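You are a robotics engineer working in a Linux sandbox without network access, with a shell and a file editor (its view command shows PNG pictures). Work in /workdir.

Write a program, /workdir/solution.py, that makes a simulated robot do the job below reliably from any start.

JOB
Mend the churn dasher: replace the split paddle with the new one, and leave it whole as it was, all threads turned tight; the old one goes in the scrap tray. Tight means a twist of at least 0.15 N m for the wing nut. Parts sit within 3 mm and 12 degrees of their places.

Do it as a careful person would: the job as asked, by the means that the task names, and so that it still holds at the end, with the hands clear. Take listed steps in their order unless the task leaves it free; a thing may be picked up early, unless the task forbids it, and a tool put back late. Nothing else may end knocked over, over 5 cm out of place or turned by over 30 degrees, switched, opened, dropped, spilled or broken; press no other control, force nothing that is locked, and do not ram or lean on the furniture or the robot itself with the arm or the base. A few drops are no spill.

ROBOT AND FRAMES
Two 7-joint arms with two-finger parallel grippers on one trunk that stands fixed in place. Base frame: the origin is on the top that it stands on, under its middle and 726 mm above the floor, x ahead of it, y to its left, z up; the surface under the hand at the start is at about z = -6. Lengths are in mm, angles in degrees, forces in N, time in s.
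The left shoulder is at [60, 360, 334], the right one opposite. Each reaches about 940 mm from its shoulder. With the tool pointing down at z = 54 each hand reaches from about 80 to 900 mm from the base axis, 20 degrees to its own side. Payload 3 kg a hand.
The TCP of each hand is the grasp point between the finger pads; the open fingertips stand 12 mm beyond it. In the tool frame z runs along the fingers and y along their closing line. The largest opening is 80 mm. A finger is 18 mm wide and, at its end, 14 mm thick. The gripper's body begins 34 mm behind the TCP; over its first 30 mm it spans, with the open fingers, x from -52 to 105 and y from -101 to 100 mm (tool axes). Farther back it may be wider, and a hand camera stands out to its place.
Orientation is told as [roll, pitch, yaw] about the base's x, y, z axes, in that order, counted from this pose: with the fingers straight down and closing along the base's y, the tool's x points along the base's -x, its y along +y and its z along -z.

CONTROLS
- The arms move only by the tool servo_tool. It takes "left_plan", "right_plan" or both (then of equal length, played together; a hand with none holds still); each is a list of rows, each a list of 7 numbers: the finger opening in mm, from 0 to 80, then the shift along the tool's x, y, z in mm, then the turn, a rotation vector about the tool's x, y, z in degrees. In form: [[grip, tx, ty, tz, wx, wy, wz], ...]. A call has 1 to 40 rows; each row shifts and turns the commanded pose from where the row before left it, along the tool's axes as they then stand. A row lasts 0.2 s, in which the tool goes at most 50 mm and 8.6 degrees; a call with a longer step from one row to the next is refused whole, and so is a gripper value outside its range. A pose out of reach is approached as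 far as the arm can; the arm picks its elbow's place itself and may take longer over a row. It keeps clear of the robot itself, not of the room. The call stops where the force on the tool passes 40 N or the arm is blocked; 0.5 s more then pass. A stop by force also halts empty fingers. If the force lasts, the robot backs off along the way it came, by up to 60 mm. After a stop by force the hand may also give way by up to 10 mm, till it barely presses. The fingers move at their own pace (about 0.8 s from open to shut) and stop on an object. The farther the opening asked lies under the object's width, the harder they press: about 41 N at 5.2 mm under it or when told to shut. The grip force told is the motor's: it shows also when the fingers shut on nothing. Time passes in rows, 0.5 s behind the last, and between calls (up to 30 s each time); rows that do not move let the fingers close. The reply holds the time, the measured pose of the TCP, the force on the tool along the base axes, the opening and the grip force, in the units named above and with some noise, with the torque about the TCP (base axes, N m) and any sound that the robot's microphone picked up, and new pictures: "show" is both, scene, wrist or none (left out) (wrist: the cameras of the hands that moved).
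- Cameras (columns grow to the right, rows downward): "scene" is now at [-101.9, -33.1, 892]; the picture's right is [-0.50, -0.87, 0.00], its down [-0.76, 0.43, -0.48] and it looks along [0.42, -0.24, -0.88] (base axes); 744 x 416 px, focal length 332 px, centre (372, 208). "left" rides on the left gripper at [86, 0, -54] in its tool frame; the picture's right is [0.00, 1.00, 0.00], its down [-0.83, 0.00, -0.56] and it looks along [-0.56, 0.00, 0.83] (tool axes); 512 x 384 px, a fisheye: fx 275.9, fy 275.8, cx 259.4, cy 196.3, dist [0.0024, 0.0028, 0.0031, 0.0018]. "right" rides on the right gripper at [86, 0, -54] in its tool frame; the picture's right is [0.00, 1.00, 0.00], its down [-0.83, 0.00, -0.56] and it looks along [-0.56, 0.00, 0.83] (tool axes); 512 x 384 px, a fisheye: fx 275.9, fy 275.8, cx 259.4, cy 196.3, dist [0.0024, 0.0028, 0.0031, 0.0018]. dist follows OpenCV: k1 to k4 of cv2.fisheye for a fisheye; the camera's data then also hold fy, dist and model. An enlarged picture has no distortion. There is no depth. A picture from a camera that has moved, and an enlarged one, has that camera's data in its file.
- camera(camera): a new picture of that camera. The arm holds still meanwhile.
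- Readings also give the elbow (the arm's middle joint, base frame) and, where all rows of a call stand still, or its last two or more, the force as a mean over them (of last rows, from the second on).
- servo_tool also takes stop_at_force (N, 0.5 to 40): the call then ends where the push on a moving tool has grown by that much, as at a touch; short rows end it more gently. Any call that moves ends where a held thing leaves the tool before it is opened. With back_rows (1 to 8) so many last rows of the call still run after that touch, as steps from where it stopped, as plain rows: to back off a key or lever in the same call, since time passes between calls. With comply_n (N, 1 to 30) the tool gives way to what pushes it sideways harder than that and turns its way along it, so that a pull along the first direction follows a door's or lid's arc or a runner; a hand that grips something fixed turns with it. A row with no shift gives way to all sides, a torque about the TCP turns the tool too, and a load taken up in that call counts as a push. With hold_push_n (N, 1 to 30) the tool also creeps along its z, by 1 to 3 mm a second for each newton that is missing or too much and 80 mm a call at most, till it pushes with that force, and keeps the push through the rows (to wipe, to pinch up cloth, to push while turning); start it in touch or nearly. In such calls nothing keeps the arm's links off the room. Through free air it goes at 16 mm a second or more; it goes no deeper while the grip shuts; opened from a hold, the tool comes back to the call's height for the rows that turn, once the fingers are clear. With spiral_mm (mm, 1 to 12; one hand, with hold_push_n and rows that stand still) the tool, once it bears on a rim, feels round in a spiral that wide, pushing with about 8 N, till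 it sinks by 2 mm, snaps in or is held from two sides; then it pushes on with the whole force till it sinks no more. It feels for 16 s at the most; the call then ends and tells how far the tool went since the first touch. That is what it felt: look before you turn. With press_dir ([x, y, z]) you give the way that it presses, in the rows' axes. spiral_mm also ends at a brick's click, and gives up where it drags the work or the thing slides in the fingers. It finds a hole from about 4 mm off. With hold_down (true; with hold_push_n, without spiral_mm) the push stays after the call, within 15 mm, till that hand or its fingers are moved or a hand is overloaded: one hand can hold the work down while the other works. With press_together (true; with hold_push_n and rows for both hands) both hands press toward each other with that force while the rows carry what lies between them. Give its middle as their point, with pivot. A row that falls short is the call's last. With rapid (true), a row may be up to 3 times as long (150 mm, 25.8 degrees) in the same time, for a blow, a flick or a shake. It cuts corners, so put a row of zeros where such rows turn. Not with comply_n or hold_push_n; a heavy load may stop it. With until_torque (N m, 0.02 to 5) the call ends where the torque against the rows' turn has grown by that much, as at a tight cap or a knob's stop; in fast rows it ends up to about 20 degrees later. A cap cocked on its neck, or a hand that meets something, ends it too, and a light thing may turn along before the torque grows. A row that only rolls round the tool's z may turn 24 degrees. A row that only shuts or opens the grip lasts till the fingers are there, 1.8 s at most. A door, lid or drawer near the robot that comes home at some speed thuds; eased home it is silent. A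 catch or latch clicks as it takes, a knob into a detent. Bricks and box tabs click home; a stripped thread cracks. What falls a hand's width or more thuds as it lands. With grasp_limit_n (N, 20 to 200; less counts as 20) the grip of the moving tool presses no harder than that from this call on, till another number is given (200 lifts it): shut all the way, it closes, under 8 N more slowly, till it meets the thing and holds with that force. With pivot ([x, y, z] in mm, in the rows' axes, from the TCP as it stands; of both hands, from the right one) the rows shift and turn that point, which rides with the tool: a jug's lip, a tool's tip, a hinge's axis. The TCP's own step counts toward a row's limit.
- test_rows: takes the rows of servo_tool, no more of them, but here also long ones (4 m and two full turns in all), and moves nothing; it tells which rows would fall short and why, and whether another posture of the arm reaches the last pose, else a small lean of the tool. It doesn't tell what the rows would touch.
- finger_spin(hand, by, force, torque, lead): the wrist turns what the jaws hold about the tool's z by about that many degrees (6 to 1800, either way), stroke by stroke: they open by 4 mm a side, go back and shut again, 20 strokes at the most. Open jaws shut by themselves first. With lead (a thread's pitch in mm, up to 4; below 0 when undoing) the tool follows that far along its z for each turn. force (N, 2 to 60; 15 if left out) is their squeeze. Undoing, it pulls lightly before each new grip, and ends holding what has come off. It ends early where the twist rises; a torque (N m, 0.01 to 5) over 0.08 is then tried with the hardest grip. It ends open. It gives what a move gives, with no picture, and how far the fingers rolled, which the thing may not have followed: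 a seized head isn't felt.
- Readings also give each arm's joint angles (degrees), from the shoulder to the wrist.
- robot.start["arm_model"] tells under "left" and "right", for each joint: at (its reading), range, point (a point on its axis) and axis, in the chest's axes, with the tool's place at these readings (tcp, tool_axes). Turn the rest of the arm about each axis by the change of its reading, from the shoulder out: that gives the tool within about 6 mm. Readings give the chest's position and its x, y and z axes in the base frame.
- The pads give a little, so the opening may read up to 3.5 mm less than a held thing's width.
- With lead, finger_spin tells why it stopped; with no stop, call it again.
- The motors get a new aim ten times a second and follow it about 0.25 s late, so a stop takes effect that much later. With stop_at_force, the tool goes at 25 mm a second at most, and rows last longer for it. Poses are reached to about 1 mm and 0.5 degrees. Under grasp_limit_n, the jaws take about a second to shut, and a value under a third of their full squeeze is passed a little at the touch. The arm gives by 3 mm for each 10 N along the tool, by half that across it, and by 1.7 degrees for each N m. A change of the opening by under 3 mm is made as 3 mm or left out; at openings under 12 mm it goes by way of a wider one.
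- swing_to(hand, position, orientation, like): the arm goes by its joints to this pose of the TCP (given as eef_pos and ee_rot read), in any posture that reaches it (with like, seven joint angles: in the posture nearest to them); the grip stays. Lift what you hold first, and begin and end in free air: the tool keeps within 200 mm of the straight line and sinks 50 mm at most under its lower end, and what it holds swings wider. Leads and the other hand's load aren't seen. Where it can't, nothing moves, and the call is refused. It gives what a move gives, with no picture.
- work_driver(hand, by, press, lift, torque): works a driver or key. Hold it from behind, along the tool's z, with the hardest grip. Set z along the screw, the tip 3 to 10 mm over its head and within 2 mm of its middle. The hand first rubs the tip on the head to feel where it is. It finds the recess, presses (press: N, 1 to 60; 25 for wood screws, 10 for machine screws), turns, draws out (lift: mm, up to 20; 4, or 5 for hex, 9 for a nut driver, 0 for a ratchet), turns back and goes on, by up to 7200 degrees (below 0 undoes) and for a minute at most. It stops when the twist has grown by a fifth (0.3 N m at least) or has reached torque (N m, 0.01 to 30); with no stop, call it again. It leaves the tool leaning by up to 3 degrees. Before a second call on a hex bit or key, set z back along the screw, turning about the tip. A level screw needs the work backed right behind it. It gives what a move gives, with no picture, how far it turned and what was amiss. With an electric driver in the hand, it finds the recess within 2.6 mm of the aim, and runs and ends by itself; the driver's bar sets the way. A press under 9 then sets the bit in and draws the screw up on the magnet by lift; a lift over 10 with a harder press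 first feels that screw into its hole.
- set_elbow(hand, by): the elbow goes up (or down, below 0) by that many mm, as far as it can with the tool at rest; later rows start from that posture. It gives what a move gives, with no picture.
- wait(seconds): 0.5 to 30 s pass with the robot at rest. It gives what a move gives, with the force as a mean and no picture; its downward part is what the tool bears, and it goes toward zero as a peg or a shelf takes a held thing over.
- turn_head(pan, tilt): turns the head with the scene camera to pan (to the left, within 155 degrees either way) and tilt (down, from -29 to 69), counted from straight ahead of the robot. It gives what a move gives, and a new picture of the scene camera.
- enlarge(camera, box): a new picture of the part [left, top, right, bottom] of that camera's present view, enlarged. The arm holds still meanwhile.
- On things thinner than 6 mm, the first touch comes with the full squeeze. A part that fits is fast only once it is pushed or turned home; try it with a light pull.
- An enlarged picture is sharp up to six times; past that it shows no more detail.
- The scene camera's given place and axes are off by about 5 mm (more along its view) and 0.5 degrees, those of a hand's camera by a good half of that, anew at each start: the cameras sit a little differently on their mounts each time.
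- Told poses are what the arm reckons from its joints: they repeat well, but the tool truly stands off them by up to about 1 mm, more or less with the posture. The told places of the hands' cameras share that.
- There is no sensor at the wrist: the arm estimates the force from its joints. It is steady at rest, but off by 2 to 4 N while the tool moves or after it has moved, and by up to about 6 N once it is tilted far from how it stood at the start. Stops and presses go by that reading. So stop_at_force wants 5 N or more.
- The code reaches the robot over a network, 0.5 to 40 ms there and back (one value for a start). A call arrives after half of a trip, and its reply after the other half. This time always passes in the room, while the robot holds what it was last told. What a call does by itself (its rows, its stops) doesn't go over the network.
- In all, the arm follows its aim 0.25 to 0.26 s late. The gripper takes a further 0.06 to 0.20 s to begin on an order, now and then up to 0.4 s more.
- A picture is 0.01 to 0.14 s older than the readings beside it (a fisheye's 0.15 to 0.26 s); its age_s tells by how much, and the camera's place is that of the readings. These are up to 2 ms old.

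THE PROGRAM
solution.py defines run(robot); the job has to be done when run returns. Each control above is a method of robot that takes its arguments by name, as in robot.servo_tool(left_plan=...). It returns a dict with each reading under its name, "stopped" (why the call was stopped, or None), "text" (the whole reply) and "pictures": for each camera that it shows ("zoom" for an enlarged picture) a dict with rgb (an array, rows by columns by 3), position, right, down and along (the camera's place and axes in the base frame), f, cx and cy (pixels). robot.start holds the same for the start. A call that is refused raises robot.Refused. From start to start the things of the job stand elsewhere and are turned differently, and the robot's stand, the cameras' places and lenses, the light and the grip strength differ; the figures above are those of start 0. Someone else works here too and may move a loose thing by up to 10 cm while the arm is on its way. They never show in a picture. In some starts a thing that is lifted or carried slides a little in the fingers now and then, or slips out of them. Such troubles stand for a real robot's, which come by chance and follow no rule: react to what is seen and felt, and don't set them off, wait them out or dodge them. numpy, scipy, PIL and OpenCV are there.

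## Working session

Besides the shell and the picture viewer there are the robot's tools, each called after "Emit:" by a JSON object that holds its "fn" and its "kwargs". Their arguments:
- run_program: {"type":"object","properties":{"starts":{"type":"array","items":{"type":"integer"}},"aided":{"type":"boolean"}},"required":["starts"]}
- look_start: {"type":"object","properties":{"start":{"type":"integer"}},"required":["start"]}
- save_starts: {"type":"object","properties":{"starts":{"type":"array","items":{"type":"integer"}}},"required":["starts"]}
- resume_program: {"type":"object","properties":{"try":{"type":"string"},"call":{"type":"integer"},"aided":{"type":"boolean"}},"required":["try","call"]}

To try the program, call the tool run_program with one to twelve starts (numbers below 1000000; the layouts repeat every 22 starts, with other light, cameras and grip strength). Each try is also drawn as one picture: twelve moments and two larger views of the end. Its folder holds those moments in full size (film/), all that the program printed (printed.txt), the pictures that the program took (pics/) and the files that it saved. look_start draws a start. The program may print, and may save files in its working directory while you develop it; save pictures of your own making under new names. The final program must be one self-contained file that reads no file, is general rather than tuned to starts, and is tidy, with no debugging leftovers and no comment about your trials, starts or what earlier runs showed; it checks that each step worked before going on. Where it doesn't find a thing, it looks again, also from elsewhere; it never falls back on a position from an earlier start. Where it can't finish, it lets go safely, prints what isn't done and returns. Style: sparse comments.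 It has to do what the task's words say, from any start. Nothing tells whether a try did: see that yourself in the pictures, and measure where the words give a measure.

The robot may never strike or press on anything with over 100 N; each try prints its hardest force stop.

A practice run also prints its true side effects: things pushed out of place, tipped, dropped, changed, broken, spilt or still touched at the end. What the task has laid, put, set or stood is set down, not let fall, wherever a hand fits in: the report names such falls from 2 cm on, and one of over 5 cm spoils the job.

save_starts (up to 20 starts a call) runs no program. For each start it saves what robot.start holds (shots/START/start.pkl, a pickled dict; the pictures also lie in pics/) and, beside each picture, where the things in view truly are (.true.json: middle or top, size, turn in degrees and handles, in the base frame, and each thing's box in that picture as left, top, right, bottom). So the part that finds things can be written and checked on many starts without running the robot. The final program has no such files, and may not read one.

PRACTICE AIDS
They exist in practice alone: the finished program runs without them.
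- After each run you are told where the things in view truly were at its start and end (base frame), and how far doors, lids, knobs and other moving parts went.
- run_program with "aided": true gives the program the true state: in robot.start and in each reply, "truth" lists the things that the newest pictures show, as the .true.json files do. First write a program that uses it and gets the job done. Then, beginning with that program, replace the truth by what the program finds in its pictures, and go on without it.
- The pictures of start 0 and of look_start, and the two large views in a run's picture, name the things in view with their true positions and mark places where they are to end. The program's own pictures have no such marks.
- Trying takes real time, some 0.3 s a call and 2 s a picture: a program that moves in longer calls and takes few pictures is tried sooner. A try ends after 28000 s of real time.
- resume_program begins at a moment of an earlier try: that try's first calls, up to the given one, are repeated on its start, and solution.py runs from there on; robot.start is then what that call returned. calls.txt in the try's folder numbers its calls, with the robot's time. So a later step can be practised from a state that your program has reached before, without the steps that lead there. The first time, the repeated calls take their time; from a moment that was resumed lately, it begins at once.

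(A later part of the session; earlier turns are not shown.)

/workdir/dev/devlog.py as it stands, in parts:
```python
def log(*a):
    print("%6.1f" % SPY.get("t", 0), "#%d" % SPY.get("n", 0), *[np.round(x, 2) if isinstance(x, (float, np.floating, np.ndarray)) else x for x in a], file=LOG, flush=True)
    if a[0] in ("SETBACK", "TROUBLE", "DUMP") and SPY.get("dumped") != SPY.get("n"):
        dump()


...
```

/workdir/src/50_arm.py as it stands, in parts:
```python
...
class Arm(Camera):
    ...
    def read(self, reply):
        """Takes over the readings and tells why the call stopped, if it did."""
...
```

Emit:
{"fn": "run_program", "kwargs": {"starts": [121,140,162,14,19,16,7,6], "aided": true}}

```text
start 121: the program ran to its end; ended at 673 s after 483 calls; force stops 0; side effects: none; picture: runs/041_start121/film.png
truly, at the start (base frame, mm): paddle middle [91.0, 45.0, 10.0], turned -80.0 degrees; spacer middle [216.0, 132.0, 115.0], turned -88.0 degrees; paddle middle [216.0, 132.0, 140.0], turned 2.0 degrees; brass collar middle [216.0, 132.0, 162.0], turned -88.0 degrees; wing nut middle [216.0, 132.0, 176.0], turned -88.0 degrees; split paddle middle [216.0, 132.0, 90.0], turned -88.0 degrees; dash scrap top [369.0, -310.0, -4.0], turned -97.0 degrees; leaflet middle [602.0, -92.0, 125.0], turned -92.0 degrees
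truly, at the end (base frame, mm): paddle middle [216.0, 132.0, 90.0], turned -92.0 degrees; spacer middle [216.0, 132.0, 115.0], turned -105.0 degrees; paddle middle [216.0, 132.0, 140.0], turned -9.0 degrees; brass collar middle [216.0, 133.0, 162.0], turned -104.0 degrees; wing nut middle [216.0, 132.0, 176.0], turned 89.0 degrees; split paddle middle [370.0, -310.0, 14.0], turned -96.0 degrees; dash scrap top [369.0, -310.0, -4.0], turned -97.0 degrees
The dasher is mended and the split paddle is in the scrap tray.

start 140: the program ran to its end; ended at 863 s after 525 calls; force stops 0; side effects: none; picture: runs/041_start140/film.png
truly, at the start (base frame, mm): paddle middle [363.0, 231.0, 15.0], turned -111.0 degrees; spacer middle [242.0, 414.0, 120.0], turned -88.0 degrees; paddle middle [242.0, 414.0, 145.0], turned 2.0 degrees; brass collar middle [242.0, 414.0, 167.0], turned -88.0 degrees; wing nut middle [242.0, 414.0, 181.0], turned -88.0 degrees; split paddle middle [242.0, 414.0, 95.0], turned -88.0 degrees; dash scrap top [216.0, -168.0, 1.0], turned -76.0 degrees; leaflet middle [560.0, 235.0, 130.0], turned -75.0 degrees
truly, at the end (base frame, mm): paddle middle [242.0, 414.0, 95.0], turned -89.0 degrees; spacer middle [243.0, 414.0, 120.0], turned -178.0 degrees; paddle middle [242.0, 414.0, 145.0], turned 7.0 degrees; brass collar middle [242.0, 414.0, 167.0], turned -96.0 degrees; wing nut middle [242.0, 414.0, 181.0], turned -152.0 degrees; split paddle middle [216.0, -169.0, 19.0], turned 139.0 degrees; dash scrap top [215.0, -168.0, 1.0], turned -76.0 degrees
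Trying again: the right arm fell short.
Trying again: the right arm fell short.
Trying again: the right arm fell short.
Trying again: the right arm has no room to go on from here.
Trying again: the right arm fell short.
The dasher is mended and the split paddle is in the scrap tray.

start 162: the program ran to its end; ended at 783 s after 495 calls; force stops 0; side effects: none; picture: runs/041_start162/film.png
truly, at the start (base frame, mm): paddle middle [363.0, 231.0, 16.0], turned -111.0 degrees; spacer middle [242.0, 414.0, 121.0], turned -88.0 degrees; paddle middle [242.0, 414.0, 146.0], turned 2.0 degrees; brass collar middle [242.0, 414.0, 168.0], turned -88.0 degrees; wing nut middle [242.0, 414.0, 182.0], turned -88.0 degrees; split paddle middle [242.0, 414.0, 96.0], turned -88.0 degrees; dash scrap top [216.0, -168.0, 2.0], turned -76.0 degrees; leaflet middle [560.0, 235.0, 131.0], turned -75.0 degrees
truly, at the end (base frame, mm): paddle middle [242.0, 414.0, 96.0], turned -89.0 degrees; spacer middle [243.0, 413.0, 121.0], turned 177.0 degrees; paddle middle [242.0, 414.0, 146.0], turned 7.0 degrees; brass collar middle [242.0, 413.0, 168.0], turned -97.0 degrees; wing nut middle [242.0, 414.0, 182.0], turned -162.0 degrees; split paddle middle [211.0, -151.0, 20.0], turned -74.0 degrees; dash scrap top [216.0, -168.0, 2.0], turned -76.0 degrees
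Trying again: the right arm fell short.
Trying again: the right arm fell short.
Trying again: the right arm fell short.
Trying again: the right arm has no room to go on from here.
The dasher is mended and the split paddle is in the scrap tray.

start 14: the program ran to its end; ended at 835 s after 546 calls; force stops 0; side effects: none; picture: runs/041_start14/film.png
truly, at the start (base frame, mm): paddle middle [243.0, 283.0, 17.0], turned -131.0 degrees; spacer middle [390.0, 406.0, 122.0], turned -132.0 degrees; paddle middle [390.0, 406.0, 147.0], turned -42.0 degrees; brass collar middle [390.0, 406.0, 169.0], turned -132.0 degrees; wing nut middle [390.0, 406.0, 183.0], turned -132.0 degrees; split paddle middle [390.0, 406.0, 97.0], turned -132.0 degrees; dash scrap top [116.0, 102.0, 3.0], turned -133.0 degrees; leaflet middle [465.0, 112.0, 132.0], turned -129.0 degrees
truly, at the end (base frame, mm): paddle middle [390.0, 406.0, 97.0], turned 44.0 degrees; spacer middle [390.0, 406.0, 122.0], turned 127.0 degrees; paddle middle [390.0, 406.0, 147.0], turned -52.0 degrees; brass collar middle [391.0, 406.0, 169.0], turned 154.0 degrees; wing nut middle [390.0, 406.0, 182.0], turned -20.0 degrees; split paddle middle [116.0, 102.0, 21.0], turned 47.0 degrees; dash scrap top [116.0, 102.0, 3.0], turned -133.0 degrees
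Trying again: the spacer is not where it was.
Trying again: the upper paddle slipped out of the fingers.
The dasher is mended and the split paddle is in the scrap tray.

start 19: the program ran to its end; ended at 774 s after 532 calls; force stops 0; side effects: none; picture: runs/041_start19/film.png
truly, at the start (base frame, mm): paddle middle [84.0, -81.0, 14.0], turned 107.0 degrees; spacer middle [267.0, 168.0, 119.0], turned -93.0 degrees; paddle middle [267.0, 168.0, 144.0], turned -3.0 degrees; brass collar middle [267.0, 168.0, 166.0], turned -93.0 degrees; wing nut middle [267.0, 168.0, 180.0], turned -93.0 degrees; split paddle middle [267.0, 168.0, 94.0], turned -93.0 degrees; dash scrap top [260.0, -420.0, 0.0], turned -128.0 degrees; leaflet middle [597.0, 29.0, 129.0], turned -96.0 degrees
truly, at the end (base frame, mm): paddle middle [267.0, 168.0, 94.0], turned 82.0 degrees; spacer middle [267.0, 168.0, 119.0], turned -46.0 degrees; paddle middle [267.0, 168.0, 144.0], turned -15.0 degrees; brass collar middle [266.0, 167.0, 166.0], turned -129.0 degrees; wing nut middle [267.0, 168.0, 180.0], turned 81.0 degrees; split paddle middle [262.0, -421.0, 18.0], turned -161.0 degrees; dash scrap top [261.0, -420.0, 0.0], turned -128.0 degrees
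The dasher is mended and the split paddle is in the scrap tray.

start 16: the program ran to its end; ended at 857 s after 603 calls; force stops 1, the hardest at 40 N; side effects: none; picture: runs/041_start16/film.png
truly, at the start (base frame, mm): paddle middle [152.0, -28.0, 13.0], turned 108.0 degrees; spacer middle [228.0, 152.0, 118.0], turned -87.0 degrees; paddle middle [228.0, 152.0, 143.0], turned 3.0 degrees; brass collar middle [228.0, 152.0, 165.0], turned -87.0 degrees; wing nut middle [228.0, 152.0, 179.0], turned -87.0 degrees; split paddle middle [228.0, 152.0, 93.0], turned -87.0 degrees; dash scrap top [252.0, -398.0, -1.0], turned -117.0 degrees; leaflet middle [566.0, 59.0, 128.0], turned -74.0 degrees
truly, at the end (base frame, mm): paddle middle [228.0, 152.0, 93.0], turned 89.0 degrees; spacer middle [229.0, 152.0, 118.0], turned -117.0 degrees; paddle middle [228.0, 152.0, 143.0], turned -8.0 degrees; brass collar middle [229.0, 151.0, 165.0], turned -136.0 degrees; wing nut middle [228.0, 152.0, 179.0], turned 69.0 degrees; split paddle middle [261.0, -382.0, 17.0], turned 66.0 degrees; dash scrap top [252.0, -398.0, -1.0], turned -117.0 degrees
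Trying again: the upper paddle slipped out of the fingers.
Trying again: the brass collar is not where it was.
The dasher is mended and the split paddle is in the scrap tray.

start 7: the program ran to its end; ended at 740 s after 488 calls; force stops 0; side effects: none; picture: runs/041_start7/film.png
truly, at the start (base frame, mm): paddle middle [178.0, 185.0, 17.0], turned -130.0 degrees; spacer middle [275.0, 367.0, 121.0], turned -93.0 degrees; paddle middle [275.0, 367.0, 146.0], turned -3.0 degrees; brass collar middle [275.0, 367.0, 168.0], turned -93.0 degrees; wing nut middle [275.0, 367.0, 182.0], turned -93.0 degrees; split paddle middle [275.0, 367.0, 97.0], turned -93.0 degrees; dash scrap top [150.0, -114.0, 3.0], turned -80.0 degrees; leaflet middle [563.0, 97.0, 131.0], turned -85.0 degrees
truly, at the end (base frame, mm): paddle middle [275.0, 367.0, 97.0], turned -98.0 degrees; spacer middle [275.0, 366.0, 122.0], turned 159.0 degrees; paddle middle [275.0, 367.0, 146.0], turned -14.0 degrees; brass collar middle [275.0, 367.0, 168.0], turned -137.0 degrees; wing nut middle [275.0, 367.0, 182.0], turned -16.0 degrees; split paddle middle [150.0, -114.0, 21.0], turned -77.0 degrees; dash scrap top [150.0, -114.0, 3.0], turned -80.0 degrees
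The dasher is mended and the split paddle is in the scrap tray.

start 6: the program ran to its end; ended at 707 s after 310 calls; force stops 0; side effects: dash paddle high is still touched; picture: runs/041_start6/film.png
truly, at the start (base frame, mm): paddle middle [203.0, -280.0, 12.0], turned -110.0 degrees; paddle middle [97.0, -97.0, 142.0], turned 45.0 degrees; brass collar middle [97.0, -97.0, 164.0], turned -45.0 degrees; wing nut middle [97.0, -97.0, 178.0], turned -45.0 degrees; split paddle middle [97.0, -97.0, 92.0], turned -45.0 degrees; dash scrap top [442.0, -383.0, -2.0], turned -28.0 degrees; leaflet middle [429.0, -21.0, 127.0], turned -31.0 degrees
truly, at the end (base frame, mm): paddle middle [203.0, -280.0, 12.0], turned -110.0 degrees; spacer middle [97.0, -97.0, 117.0], turned -45.0 degrees; paddle middle [88.0, 13.0, 894.0], turned 95.0 degrees; brass collar middle [375.0, -202.0, -2.0], turned -135.0 degrees; wing nut middle [320.0, -202.0, 4.0], turned 93.0 degrees; split paddle middle [97.0, -97.0, 92.0], turned -45.0 degrees; dash scrap top [442.0, -383.0, -2.0], turned -28.0 degrees
Trying again: the left arm fell short.
Trying again: the left arm fell short.
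Trying again: the left arm fell short.
Trying again: the left arm does not keep to its way.
Trying again: the left arm does not keep to its way.
Trying again: the left arm fell short.
Trying again: the left arm was stopped on its way.
Trying again: the left arm was stopped on its way.
Trying again: the left arm has no room to go on from here.
Trying again: the left arm has no room to go on from here.
Trying again: the left arm has no room to go on from here.
Trying again: the left arm has no room to go on from here.
Trying again: the left arm has no room to go on from here.
Trying again: the left arm has no room to go on from here.
Trying again: the left arm has no room to go on from here.
Trying again: the left arm has no room to go on from here.
Trying again: the left arm has no room to go on from here.
Trying again: the left arm has no room to go on from here.
Trying again: the left arm has no room to go on from here.
Trying again: the left arm was stopped on its way.
Trying again: the left arm has no room to go on from here.
Trying again: the left arm was stopped on its way.
Trying again: the left arm has no room to go on from here.
Trying again: the left arm has no room to go on from here.
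Trying again: the left arm has no room to go on from here.
Trying again: the left arm has no room to go on from here.
Stopped: the left arm has no room to go on from here. Not done: put the split paddle in the scrap tray, fit the new paddle, fit the upper paddle, fit the brass collar, fit the wing nut, tighten the wing nut, check the dasher.
```

```bash
cd /workdir; cat > dev/tw.sh <<'E'
for d in runs/$1*; do if grep -q twist $d/log.txt 2>/dev/null; then echo "$d $(grep ' twist\|torque grew' $d/log.txt | awk '{if($3=="STOP")printf "STOP%s ",$8; else printf "%s/%s ", $4,$5}') | first: $(grep truth $d/log.txt | sed -n 4p | grep -o 'paddle \[[^]]* 1[34][0-9].0\] [-0-9.]*' | awk '{print $NF}') last: $(grep truth $d/log.txt | tail -14 | grep -o 'paddle \[[^]]* 1[34][0-9].0\] [-0-9.]*' | awk '{printf "%d ", $NF}')"; fi; done
E
sh dev/tw.sh 041; tail -22 runs/041_start140/log.txt | cut -c1-300
```

```text
runs/041_start121 STOP15 0.32/0.18 0.17/0.22 0.24/0.27 0.23/0.27 0.54/0.58  | first: 2.0 last: 8 8 8 8 8 8 8 8 8 8 8 8 -9 
runs/041_start14 STOP4 0.35/0.25 0.34/0.32 0.45/0.36  | first: -42.0 last: -36 -36 -36 -36 -36 -36 -36 -36 -36 -36 -36 -36 -52 
runs/041_start140 STOP14 0.51/0.4  | first: 2.0 last: 8 8 8 8 8 8 8 8 8 8 8 8 8 7 
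runs/041_start16 STOP16 0.25/0.16 0.17/0.24 0.21/0.2 0.12/0.24 0.31/0.17 0.19/0.34  | first: 3.0 last: 8 8 8 8 8 8 8 8 8 8 8 8 8 -8 
runs/041_start162 STOP7 0.47/0.45  | first: 2.0 last: 7 7 7 7 7 7 7 7 7 7 7 7 7 
runs/041_start19 STOP18 0.34/0.14 0.41/0.19 0.26/0.19 0.2/0.22 0.31/0.25 0.46/0.29 0.54/0.5  | first: -3.0 last: 3 3 3 3 3 3 3 3 3 3 3 3 -15 
runs/041_start7 STOP8 0.21/0.26 0.23/0.33 0.26/0.24 0.41/0.38  | first: -3.0 last: 3 3 3 3 3 3 3 3 3 3 3 3 -14 
 792.9 #482 gripped 15.4 [0.5  0.07 0.52]
 798.8 #485 at nut 1.84 [-0.5  -0.03  0.82]
 800.1 #486 gripped 15.4 [0.5  0.07 0.62]
 806.7 #490 at nut 1.34 [0.8  0.27 0.12]
 808.0 #491 gripped 15.4 [ 0.5   0.27 -0.18]
 813.4 #494 at nut 0.84 [0.2  0.47 0.02]
 814.6 #495 gripped 15.4 [0.5  0.47 0.12]
 823.6 #498 at nut 0.34 [-0.1   0.17  0.12]
 824.9 #499 gripped 15.4 [0.4  0.37 0.42]
 834.7 #503 at nut 0.0 [ 0.1   0.37 -0.64]
 836.0 #504 gripped 15.4 [ 0.5   0.37 -0.74]
 839.4 #505 STOP servo_tool stopped in row 14 (right hand): the torque grew by the amount asked; the commanded pose is now the measured one
 852.6 #518 twist 0.51 0.4
 856.3 #522    truth paddle [242.0, 414.0, 95.0] -89.0; spacer [243.0, 414.0, 120.0] -178.0; paddle [242.0, 414.0, 145.0] 7.0; brass c [242.0, 414.0, 167.0] -96.0; wing nu [242.0, 414.0, 181.0] -152.0; split p [216.0, -169.0, 19.0] 139.0; dash sc None -76.0;
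 856.3 #522 shaft 0.41 [242.15 413.53  -2.62] -88.85 3
 856.3 #522 tip 0.0 [0. 0. 0.]
 856.3 #522 nut 0.63 [ -0.27   0.08 172.88] 27.37
 856.3 #522 final rise -0.62
 858.6 #523 swing right [ 44.13  45.67  48.07  43.07 -44.93  96.53 -55.87] 2.73 6.09 [ 43.7  46.8  50.8  42.1 -47.4  97.7 -55.4]
 861.0 #524 swing right [ 34.07  15.33  24.03  46.53 -22.47 103.27 -27.93] 0.53 2.34 [ 34.   15.7  24.5  46.2 -23.  103.5 -27.9]
 862.5 #525 swing right [ 24. -15.   0.  50.   0. 110.   0.] 1.6 2.35 [ 22.4 -15.2   0.9  50.3   0.7 109.8  -0.2]
 862.5 #525 cpu 87.91
```

```bash
cd /workdir; cat > dev/t33.py <<'E'
import re,glob,numpy as np
for d in sorted(glob.glob('runs/0[34]*_start*/log.txt')):
    L=open(d).read().splitlines()
    if not any(' twist' in l for l in L): continue
    def tr(l): return {('upper' if n=='paddle' and z>125 else 'lower' if n=='paddle' and z>80 else n):(y,x,yy,z) for n,x,yy,z,y in [(m[0],float(m[1]),float(m[2]),float(m[3]),float(m[4])) for m in re.findall(r'(\w+)(?: \w+)? \[([-\d.]+), ([-\d.]+), ([-\d.]+)\] ([-\d.]+);',l.split('truth')[1])]}
    T=[(i,tr(l)) for i,l in enumerate(L) if 'truth' in l]
    i0=[i for i,l in enumerate(L) if 'at nut' in l][0]; i1=[i for i,l in enumerate(L) if 'plan brass' in l][0]; i2=[i for i,l in enumerate(L) if ' twist' in l]
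    a=[t for i,t in T if i<i0][-1]; b=[t for i,t in T if i>i1][0]; c=[t for i,t in T if i<i2[0]][-1]; e=T[-1][1] if T[-1][0]>i2[-1] else None
    w=lambda x:int((x+180)%360-180)
    nuts=[float(re.findall(r'[-\d.]+',l.split('[')[1])[2]) for l in L if re.search(r'#\d+ nut 0',l)]
    n0=sum('at nut' in l for l in L[:i1]); n1=sum('at nut' in l for l in L[i1:])
    print(d[5:-8],'undo',[w(b[k][0]-a[k][0]) for k in('upper','brass')],'do',e and [w(e[k][0]-c[k][0]) for k in('lower','spacer','upper','brass') if k in e and k in c],'nutz',nuts[0],nuts[-2:],'strokes',n0,n1,'nut yaw',e and w(e['wing'][0]-a['wing'][0]),[l.split()[-1] for l in L if ' twist' in l][::10])
E
python3 dev/t33.py
```

```text
030_start1 undo [0, 0] do [-1, 0, 0, -1] nutz 173.26 [178.97, 173.45] strokes 13 12 nut yaw -39 ['0.55']
030_start3 undo [0, 0] do [0, -1, -1, 0] nutz 173.58 [178.69, 173.13] strokes 13 12 nut yaw -130 ['0.43']
031_start10 undo [0, 0] do [-1, -1, 0, 0] nutz 173.24 [178.47, 173.75] strokes 13 12 nut yaw 84 ['0.37']
031_start2 undo [0, 1] do [-3, -6, -10, -14] nutz 173.69 [173.01, 173.33] strokes 13 14 nut yaw 117 ['0.26']
031_start4 undo [0, 0] do [0, 0, 0, 0] nutz 173.29 [178.43, 172.86] strokes 13 12 nut yaw -59 ['0.36']
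031_start5 undo [1, 1] do [-3, -7, -10, -15] nutz 173.33 [171.77, 171.79] strokes 13 15 nut yaw 170 ['0.29']
031_start8 undo [0, 0] do [-1, 0, -1, 0] nutz 173.67 [178.46, 172.85] strokes 13 12 nut yaw -119 ['0.33']
031_start9 undo [0, 1] do [-2, -6, -8, -13] nutz 173.08 [178.2, 172.7] strokes 13 13 nut yaw 99 ['0.31']
032_start18 undo [0, 0] do [-2, -6, -9, -14] nutz 173.74 [178.68, 173.27] strokes 13 12 nut yaw 72 ['0.21']
034_start107 undo [1, 1] do [-3, -7, -12, -18] nutz 173.48 [179.27, 173.75] strokes 13 13 nut yaw 60 ['0.22']
034_start11 undo [1, 1] do [-3, -7, -10, -18] nutz 173.53 [178.74, 173.13] strokes 13 12 nut yaw -162 ['0.12']
034_start122 undo [0, 0] do [-2, -6, -9, -14] nutz 173.5 [178.58, 173.74] strokes 13 12 nut yaw -139 ['0.19']
034_start21 undo [0, 0] do [-3, -6, -10, -16] nutz 173.29 [178.7, 173.13] strokes 13 12 nut yaw 71 ['0.17']
034_start28 undo [0, 1] do [-3, -7, -10, -16] nutz 173.55 [178.17, 172.69] strokes 13 13 nut yaw -51 ['0.23']
041_start121 undo [1, 1] do [-5, -12, -17, -24] nutz 173.62 [179.83, 173.98] strokes 13 12 nut yaw 177 ['0.18']
041_start14 undo [0, 1] do [-4, -11, -16, -21] nutz 173.5 [178.52, 172.69] strokes 14 13 nut yaw 112 ['0.25']
041_start140 undo [0, 0] do [0, 0, -1, -1] nutz 173.68 [178.6, 172.88] strokes 13 12 nut yaw -64 ['0.4']
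041_start16 undo [0, 0] do [-4, -10, -16, -23] nutz 173.25 [179.59, 174.09] strokes 13 12 nut yaw 156 ['0.16']
041_start162 undo [0, 0] do [-1, 0, 0, -1] nutz 173.85 [179.78, 174.72] strokes 13 12 nut yaw -74 ['0.45']
041_start19 undo [1, 1] do [-5, -12, -18, -28] nutz 173.83 [179.73, 173.6] strokes 13 12 nut yaw 174 ['0.14']
041_start7 undo [0, 0] do [-5, -12, -17, -23] nutz 173.49 [177.81, 172.19] strokes 13 13 nut yaw 77 ['0.26']
```

```bash
cd /workdir && wc -l src/*.py && cat src/90_job.py
```

```text
   82 src/00_head.py
  113 src/10_kin.py
   26 src/15_solid.py
   46 src/20_cam.py
  130 src/25_fit.py
   85 src/30_shapes.py
  111 src/35_spot.py
   93 src/40_things.py
  141 src/50_arm.py
  149 src/60_room.py
  257 src/70_bench.py
  105 src/80_plan.py
  394 src/90_job.py
 1732 total


class Mender:
    """Works through the job, choosing each step from the state of the bench."""

    def __init__(self, robot):
        self.bench = Bench(robot)
        self.arm, self.fumbles, self.shrugs = self.bench.arms[0], 0, cycle([0])
        self.tight = self.checked = False

    def left_to_do(self):
        bench = self.bench
        jobs = ["put the split paddle in the scrap tray"] * (not bench.scrapped())
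        jobs += [f"fit the {part.name}" for part in bench.whole if part not in bench.stack]
        return jobs + ["tighten the wing nut"] * (not self.tight) + ["check the dasher"] * (not self.checked)

    def work(self):
        self.prepare()
        setbacks = 0
        while self.left_to_do():
            try:
                self.step()
            except Setback as setback:
                print(f"Trying again: {setback}.")
                log("SETBACK", setback)
                if setback.dropped:
                    self.look_on_shaft(setback.dropped)
                self.arm.shunned.append(self.arm.goal)
                self.fumbles, setbacks = self.fumbles + 1, setbacks + 1
                if self.fumbles % 3 == 0:
                    self.bench.choose_rests(next(self.shrugs))
                if setbacks > 25:
                    raise Trouble(setback) from None

    def prepare(self):
        bench = self.bench
        for arm in bench.arms:
            for q in ((arm.q + arm.rest) / 2, arm.rest):
                arm.swing(q, bench.space(arm, resting=False))
        bench.survey()
        rough = bench.stand.pose[:3, 3]
        for yaws in (range(0, 360, 30), [0], [90], [180], [270]):
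            if self.look_at(rough + 140 * Z, 260, yaws) and bench.locate(self.arm):
                break
        else:
            raise Trouble("the hand cameras do not find the dasher")
        bench.realign(bench.stand.pose[:3, 3] - rough)
        costs = {}
        for shrug in range(-30, 31, 5):
            bench.choose_rests(shrug)
            costs[shrug] = Planner(bench, bench.nut).at_nut().cost + abs(shrug) / 30
        self.shrugs = cycle(sorted(costs, key=costs.get)[:3])
        bench.choose_rests(next(self.shrugs))

    def step(self):
        bench, held = self.bench, self.arm.load
        lost = [thing for thing in bench.things if thing.pose is None and thing is not held]
        stripped = bench.stack == bench.whole[:len(bench.stack)]
        if lost:
            self.find(lost[0])
        elif held is bench.old or not (held or bench.scrapped() or bench.stack[1:] and not stripped):
            self.scrap()
        elif not stripped or held and (held is not bench.whole[len(bench.stack)] or self.fumbles > 1):
            self.set_aside(held or bench.stack[-1])
        elif bench.stack != bench.whole:
            self.put_on(bench.whole[len(bench.stack)])
        elif not self.tight:
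            self.work_nut(-1, self.do_up)
        else:
            self.check()

    def swing(self, arm, goal):
        """Takes the arm to the posture; the way is planned anew whenever the arm has strayed from it."""
        space = self.bench.space(arm, resting=False)
        extra = finger_balls(arm.width) + (load_balls(arm.load, arm.held) if arm.load else [])
        stops = Route(space, arm.q, goal, extra).postures()
        for _ in range(25):
            q = stops.pop(0)
            arm.swing(q, space)
            log("swing", arm.name, q, np.abs(arm.q - q).max(), arm.stray(q), arm.q)
            if not stops:
                return
            if arm.stray(q) > 20:
                stops = Route(space, arm.q, goal, extra).postures()
        raise Setback(f"the {arm.name} arm does not keep to its way")

    def rest(self, *but):
        for arm in self.bench.arms:
            if arm not in but and np.abs(arm.q - arm.rest).max() > 12:
                self.swing(arm, arm.rest)

    def travel(self, arm, goal):
        self.rest(arm)
        self.arm, arm.goal = arm, goal
        if not arm.calibrated and not arm.load:
            arm.calibrate()
        self.swing(arm, goal)

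    def look_at(self, point, span, yaws, leans=(-15, 0)):
        plan = Planner(self.bench, None).vantage(point, span, yaws, leans)
        if plan.pick is not None:
            self.travel(plan.arm, plan.pick)
        return plan.pick is not None

    @contextmanager
    def reaching(self, opening):
        """However the work below ends, the hand rises to its present height, opened unless it holds a part."""
        arm, height = self.arm, self.arm.T[2, 3]
        try:
            yield
        finally:
            if not arm.load and arm.opening != opening:
                arm.grip(opening)
            top = shifted(arm.T, max(height - arm.T[2, 3], 0) * Z)
            if all(arm.feel(top, force=12) for _ in range(3)):
                raise Trouble(f"the {arm.name} hand is caught")

    def look_on_shaft(self, part):
        """A part that was let go or lost over the shaft counts as fitted if it is seen on its seat."""
        bench = self.bench
        if norm(self.arm.T[:2, 3] - bench.tip()[:2]) < 60:
            part.pose = None if part is bench.nut else bench.stand.pose @ part.seat
            if bench.sight_nut(self.arm) if part is bench.nut else bench.sight(self.arm, part, 3):
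                bench.stack.append(part)

    def leads(self, thing):
        """Places to search for a lost thing, the likeliest first."""
        bench, last = self.bench, thing.last * (1, 1, 0)
        if bench.spot(thing, self.arm, self.arm.view(), last):
            yield thing.centre()
        yield last
        for pan in PANS:
            self.rest()
            if bench.spot(thing, bench.head, bench.face(pan), last):
                yield thing.centre()
        for reach, yaw in product((120, 350), range(0, 360, 60)):
            yield last + turn(Z, yaw) @ X * reach

    def find(self, thing):
        """A thing counts as found once two looks from different places agree."""
        for point in self.leads(thing):
            for span in (230, 180):
                thing.pose = None
                with suppress(Setback):
                    if self.look_at(point, span + thing.size, range(0, 360, 30), (0, 20)):
                        self.bench.spot(thing, self.arm, self.arm.view(), point)
                if thing.pose is None:
                    break
                if norm((thing.centre() - point)[:2]) < 20:
                    return
                point = thing.centre()
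        raise Trouble(f"the {thing.name} is nowhere to be seen")

    def fetch(self, part, targets):
        """Gets the part into a hand and carries it to over one of the targets, by way of the table if need be."""
        for _ in range(6):
            if self.arm.load is not part and part.pose is None:
                self.find(part)
            plan = Planner(self.bench, part).toward(targets)
            log("plan", part.name, plan.cost, plan.arm.name, plan.grasp.T[:3, 3], plan.grasp.T[2, 2], plan.target[:3, 3])
            if self.arm.load is not part:
                self.pick(part, plan)
            self.travel(plan.arm, plan.place)
            if any(plan.target is target for _, target in targets):
                return plan
            self.put_down(plan)
        raise Trouble(f"no hand gets a good hold of the {part.name}")

    def way_in(self, part, pose, grip, opening):
        """The tool's way to the part's pose as it has just been measured, once it proves to be free."""
        way = self.bench.way_in(part, pose, grip)[1:]
        self.bench.space(self.arm, part).confirm(way, opening)
        return way

    def pick(self, part, plan):
        bench, arm, grasp = self.bench, plan.arm, plan.grasp
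        part.pose = plan.source
        self.travel(arm, plan.pick)
        arm.grip(grasp.opening)
        with self.reaching(grasp.opening):
            for reach in (12, 4):
                if part in bench.stack:
                    bench.sight_shaft(arm)
                elif not bench.sight(arm, part, reach):
                    raise Setback(f"the {part.name} is not where it was")
                way = self.way_in(part, part.pose, grasp.take, grasp.opening)
                arm.move(way[0])
            arm.feel(shifted(way[-1], 6 * Z))
            arm.feel(shifted(way[-1], -2.5 * Z * (part.pose[2, 2] < 0.5)), 1.5, 6)
            self.close(way[-1], grasp, part)
            arm.hold(part, grasp)
            self.fumbles = 0
            if part in bench.stack:
                bench.stack.remove(part)

    def close(self, T, grasp, part):
        arm = self.arm
        if norm(arm.T[:3, 3] - T[:3, 3] + Z) < 3.5:
            arm.grip(0)
        log('gripped', arm.width, arm.T[:3, 3] - T[:3, 3])
        if not (grasp.width - 3.5 if grasp.neat else 3) < arm.width < grasp.width + 2.5:
            raise Setback(f"the fingers missed the {part.name}")

    def unspun(self, target):
        """The target, turned about the upright to how the held part points now."""
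        spin = rotvec((self.arm.T @ self.arm.held)[:3, :3] @ target[:3, :3].T)[2]
        return frame(target[:3, 3], turn(Z, spin) @ target[:3, :3])

    def lower(self, T, leeway):
        """Lowers the held part until it bears on something; true if that is within leeway of the tool pose T."""
        arm = self.arm
        for _ in range(3):
            if arm.T[2, 3] > T[2, 3] + leeway + 5 and arm.feel(shifted(T, (leeway + 2) * Z)):
                log("bumped", arm.T[:3, 3] - T[:3, 3], arm.force)
                continue
            touched = arm.feel(shifted(T, -(leeway + 4) * Z), 1.2, 6)
            log("lowered", touched, arm.T[:3, 3] - T[:3, 3], arm.force)
            if arm.T[2, 3] < T[2, 3] + 1.5:
                return touched
        return arm.T[2, 3] < T[2, 3] + leeway

    def put_down(self, plan):
        bench, arm, part = self.bench, self.arm, self.arm.load
        leeway = 4 if bench.inspect(arm) else 12
        T = self.way_in(part, self.unspun(plan.target), inverse(arm.held), plan.grasp.opening)[-1]
        with self.reaching(plan.grasp.opening):
            arm.move(shifted(T, 55 * Z))
            if not self.lower(T, leeway + 3 * self.fumbles):
                bench.spots = bench.spots[norm(bench.spots[:, :2] - T[:2, 3]) > 50]
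                if part is bench.old:
                    bench.tray.lose(bench.tray.pose)
                raise Setback(f"the {part.name} found no footing")
            arm.load, part.pose = None, arm.T @ arm.held
        if abs(part.pose[2, :3]).max() < 0.98:
            part.lose(part.pose)
        else:
            bench.sight(arm, part, 4)

    def set_aside(self, part):
        if part is self.bench.nut and part in self.bench.stack:
            self.work_nut(1, self.undo)
        self.put_down(self.fetch(part, self.bench.parking(part)))

    def scrap(self):
        bench, tray = self.bench, self.bench.tray
        plan, expected = self.fetch(bench.old, bench.in_tray(bench.old)), tray.pose
        if not bench.sight(self.arm, tray, 25):
            raise Setback("the scrap tray is not where it was")
        self.put_down(plan._replace(target=tray.pose @ inverse(expected) @ plan.target))

    def put_on(self, part):
        bench = self.bench
        plan = self.fetch(part, [(0, bench.stand.pose @ part.seat @ spin) for spin in part.turns])
        arm, seat = self.arm, inverse(bench.stand.pose) @ plan.target
        if part is bench.nut:
            arm.roll(90)
        with self.reaching(plan.grasp.opening):
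            bench.sight_shaft(arm)
            if not bench.inspect(arm):
                raise Setback(f"the {part.name} has shifted in the fingers")
            target = bench.stand.pose @ seat if len(part.turns) == 2 else self.unspun(bench.stand.pose @ seat)
            T = self.way_in(part, target, inverse(arm.held), plan.grasp.opening)[-1]
            over = TIP - seat[2, 3]
            arm.move(shifted(T, (over + 10) * Z))
            for height in (5, 3, 2):
                arm.move(shifted(T, (over + height) * Z))
                log("hover", arm.T[:3, 3] - T[:3, 3] - over * Z)
            arm.feel(shifted(T, (over - 7) * Z), 1.0, 6)
            depth = over - (arm.T[2, 3] - T[2, 3])
            log("entered", depth, arm.T[:3, 3] - T[:3, 3], arm.force)
            if depth < 1.5:
                raise Setback(f"the {part.name} missed the shaft")
            if part is bench.nut:
                self.start_thread()
            elif not self.lower(T, 3):
                raise Setback(f"the {part.name} did not go down to its seat")
            arm.load = None
            if part is bench.upper:  # the nut will drag it the other way
                arm.wind(bench.tip(), PLAY)
        self.look_on_shaft(part)
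        if part not in bench.stack:
            raise Setback(f"the {part.name} is not on its seat")

    def comes_off(self):
        """Pulls lightly at the nut in the fingers; if the thread holds it, the pull is taken back."""
        arm, start = self.arm, self.arm.T
        arm.rows([(0, 0, -1.75, 0, 0, 0)] * 2)
        log("pull", arm.T[2, 3] - start[2, 3], arm.force)
        if arm.T[2, 3] - start[2, 3] > 0.8 and not arm.feel(shifted(start, 9 * Z), 1.0, 6):
            return True
        arm.rows([(0, 0, 3, 0, 0, 0)])
        return False

    def start_thread(self):
        arm, nut = self.arm, self.bench.nut
        arm.load = None
        arm.wind(self.bench.tip(), -180, until_torque=0.6)
        log("wound", arm.force, arm.moment)
        if self.comes_off():
            arm.load = nut
            raise Setback("the wing nut did not catch the thread")

    def work_nut(self, way, stroke):
        """Turns the nut by half turns, up the thread (way 1) or down (-1), until a stroke reports success."""
        bench, nut = self.bench, self.bench.nut
        _, arm, grasp, source, posture, *_ = Planner(bench, nut).at_nut()
        if posture is None:
            raise Trouble("no hand can turn the wing nut")
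        self.travel(arm, posture)
        if not bench.sight_nut(arm):
            bench.stack.remove(nut)
            raise Setback("the wing nut is not on the shaft")
        rise = np.clip(bench.rise(nut), 0, 7)
        angle = wrap(heading(nut.pose[:3, 0]) - heading(source[:3, 0]), 180)
        with self.reaching(grasp.opening):
            for _ in range(24):
                T = frame(apply(bench.stand.pose @ nut.seat, rise * Z), turn(Z, angle) @ source[:3, :3]) @ grasp.T
                arm.grip(grasp.opening)
                arm.roll(angle - wrap(heading(arm.T[:3, 0]) - heading(source[:3, 0])))
                for _ in range(3):
                    if norm(arm.T[:3, 3] - T[:3, 3]) > 1:
                        arm.feel(T)
                log("at nut", rise, arm.T[:3, 3] - T[:3, 3])
                self.close(T, grasp, nut)
                if stroke(90 * way - angle, rise):
                    return
                rise, angle = np.clip(rise + PITCH * (90 * way - angle) / 360, 0, 7), -90 * way
            raise Setback("the wing nut turns without end")

    def undo(self, angle, rise):
        arm, nut = self.arm, self.bench.nut
        if arm.roll(angle, until_torque=2.5):
            raise Setback("the wing nut does not give")
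        if rise > 3.5 and self.comes_off():
            arm.hold(nut, nut.grasps[0])
            self.bench.stack.remove(nut)
        return arm.load is nut

    def do_up(self, angle, rise):
        """The twist is the torque that goes when the fingers let go; it is taken well past the least asked."""
        arm, start = self.arm, heading(self.arm.T[:3, 0])
        arm.roll(angle, 23.0 if rise > 1.3 else 7.0, until_torque=0.6)
        turned = wrap(heading(arm.T[:3, 0]) - start + 90) - 90
        for _ in range(int((turned - angle) / 7)):
            arm.grip(0)
            arm.roll(-7, 3.0)
            loaded = arm.twist()
            arm.grip(30)
            twist = loaded - arm.twist()
            log("twist", loaded, twist)
            self.tight = twist > 2.2 * TIGHT
            if self.tight:
                break
        return self.tight

    def check(self):
        """A nut that has bound above its seat is taken off again."""
        bench, nut = self.bench, self.bench.nut
        for yaws in ((), range(0, 180, 30), range(180, 360, 30)):
            self.look_at(bench.tip(), 180, yaws)
            if bench.sight_nut(self.arm) and bench.rise(nut) < 2.5:
                log("final rise", bench.rise(nut))
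                self.checked = True
                return
        self.tight, nut.pose = False, bench.stand.pose @ nut.seat
        self.set_aside(nut)
        raise Setback("the wing nut did not go down to its seat")

    def withdraw(self):
        """Sets down whatever is still held, and takes the hands clear."""
        arm = self.arm
        for _ in range(3):
            with suppress(Setback, Trouble):
                if arm.load:
                    self.set_aside(arm.load)
        with suppress(Setback, Trouble):
            if arm.load:
                with self.reaching(arm.width + 20):
                    arm.feel(shifted(arm.T, (self.bench.table - arm.T[2, 3]) * Z))
                    arm.load = None
        with suppress(Setback, Trouble):
            self.rest()


def run(robot):
    mender = Mender(robot)
    try:
        mender.work()
    except (Trouble, Setback, robot.Refused) as trouble:
        log("TROUBLE", trouble)
        print(f"Stopped: {trouble}. Not done: {', '.join(mender.left_to_do())}.")
    else:
        print("The dasher is mended and the split paddle is in the scrap tray.")
    mender.withdraw()
```

```bash
cd /workdir && cat runs/041_start6/printed.txt | head -60; wc -l runs/041_start6/log.txt; cat dev/sum.sh dev/show.sh dev/tw.sh
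```

```text
Trying again: the left arm fell short.
Trying again: the left arm fell short.
Trying again: the left arm fell short.
Trying again: the left arm does not keep to its way.
Trying again: the left arm does not keep to its way.
Trying again: the left arm fell short.
Trying again: the left arm was stopped on its way.
Trying again: the left arm was stopped on its way.
Trying again: the left arm has no room to go on from here.
Trying again: the left arm has no room to go on from here.
Trying again: the left arm has no room to go on from here.
Trying again: the left arm has no room to go on from here.
Trying again: the left arm has no room to go on from here.
Trying again: the left arm has no room to go on from here.
Trying again: the left arm has no room to go on from here.
Trying again: the left arm has no room to go on from here.
Trying again: the left arm has no room to go on from here.
Trying again: the left arm has no room to go on from here.
Trying again: the left arm has no room to go on from here.
Trying again: the left arm was stopped on its way.
Trying again: the left arm has no room to go on from here.
Trying again: the left arm was stopped on its way.
Trying again: the left arm has no room to go on from here.
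Trying again: the left arm has no room to go on from here.
Trying again: the left arm has no room to go on from here.
Trying again: the left arm has no room to go on from here.
Stopped: the left arm has no room to go on from here. Not done: put the split paddle in the scrap tray, fit the new paddle, fit the upper paddle, fit the brass collar, fit the wing nut, tighten the wing nut, check the dasher.
306 runs/041_start6/log.txt
date; cd /workdir; for d in runs/$(ls runs | tail -1 | cut -c1-3)_*; do echo $d $(grep "twist\|final\|cpu" $d/log.txt | cut -c13-); grep "SETBACK\|SOUND\|NOT\|STOP" $d/log.txt | grep -v "torque grew"| cut -c1-150; done
# show.sh run from to
awk -v a=$2 -v b=$3 '$1+0>=a && $1+0<=b' /workdir/runs/$1/log.txt | grep -v "swing left\|swing right\|${4:-truth}" | cut -c1-${5:-170}
for d in runs/$1*; do if grep -q twist $d/log.txt 2>/dev/null; then echo "$d $(grep ' twist\|torque grew' $d/log.txt | awk '{if($3=="STOP")printf "STOP%s ",$8; else printf "%s/%s ", $4,$5}') | first: $(grep truth $d/log.txt | sed -n 4p | grep -o 'paddle \[[^]]* 1[34][0-9].0\] [-0-9.]*' | awk '{print $NF}') last: $(grep truth $d/log.txt | tail -14 | grep -o 'paddle \[[^]]* 1[34][0-9].0\] [-0-9.]*' | awk '{printf "%d ", $NF}')"; fi; done
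```

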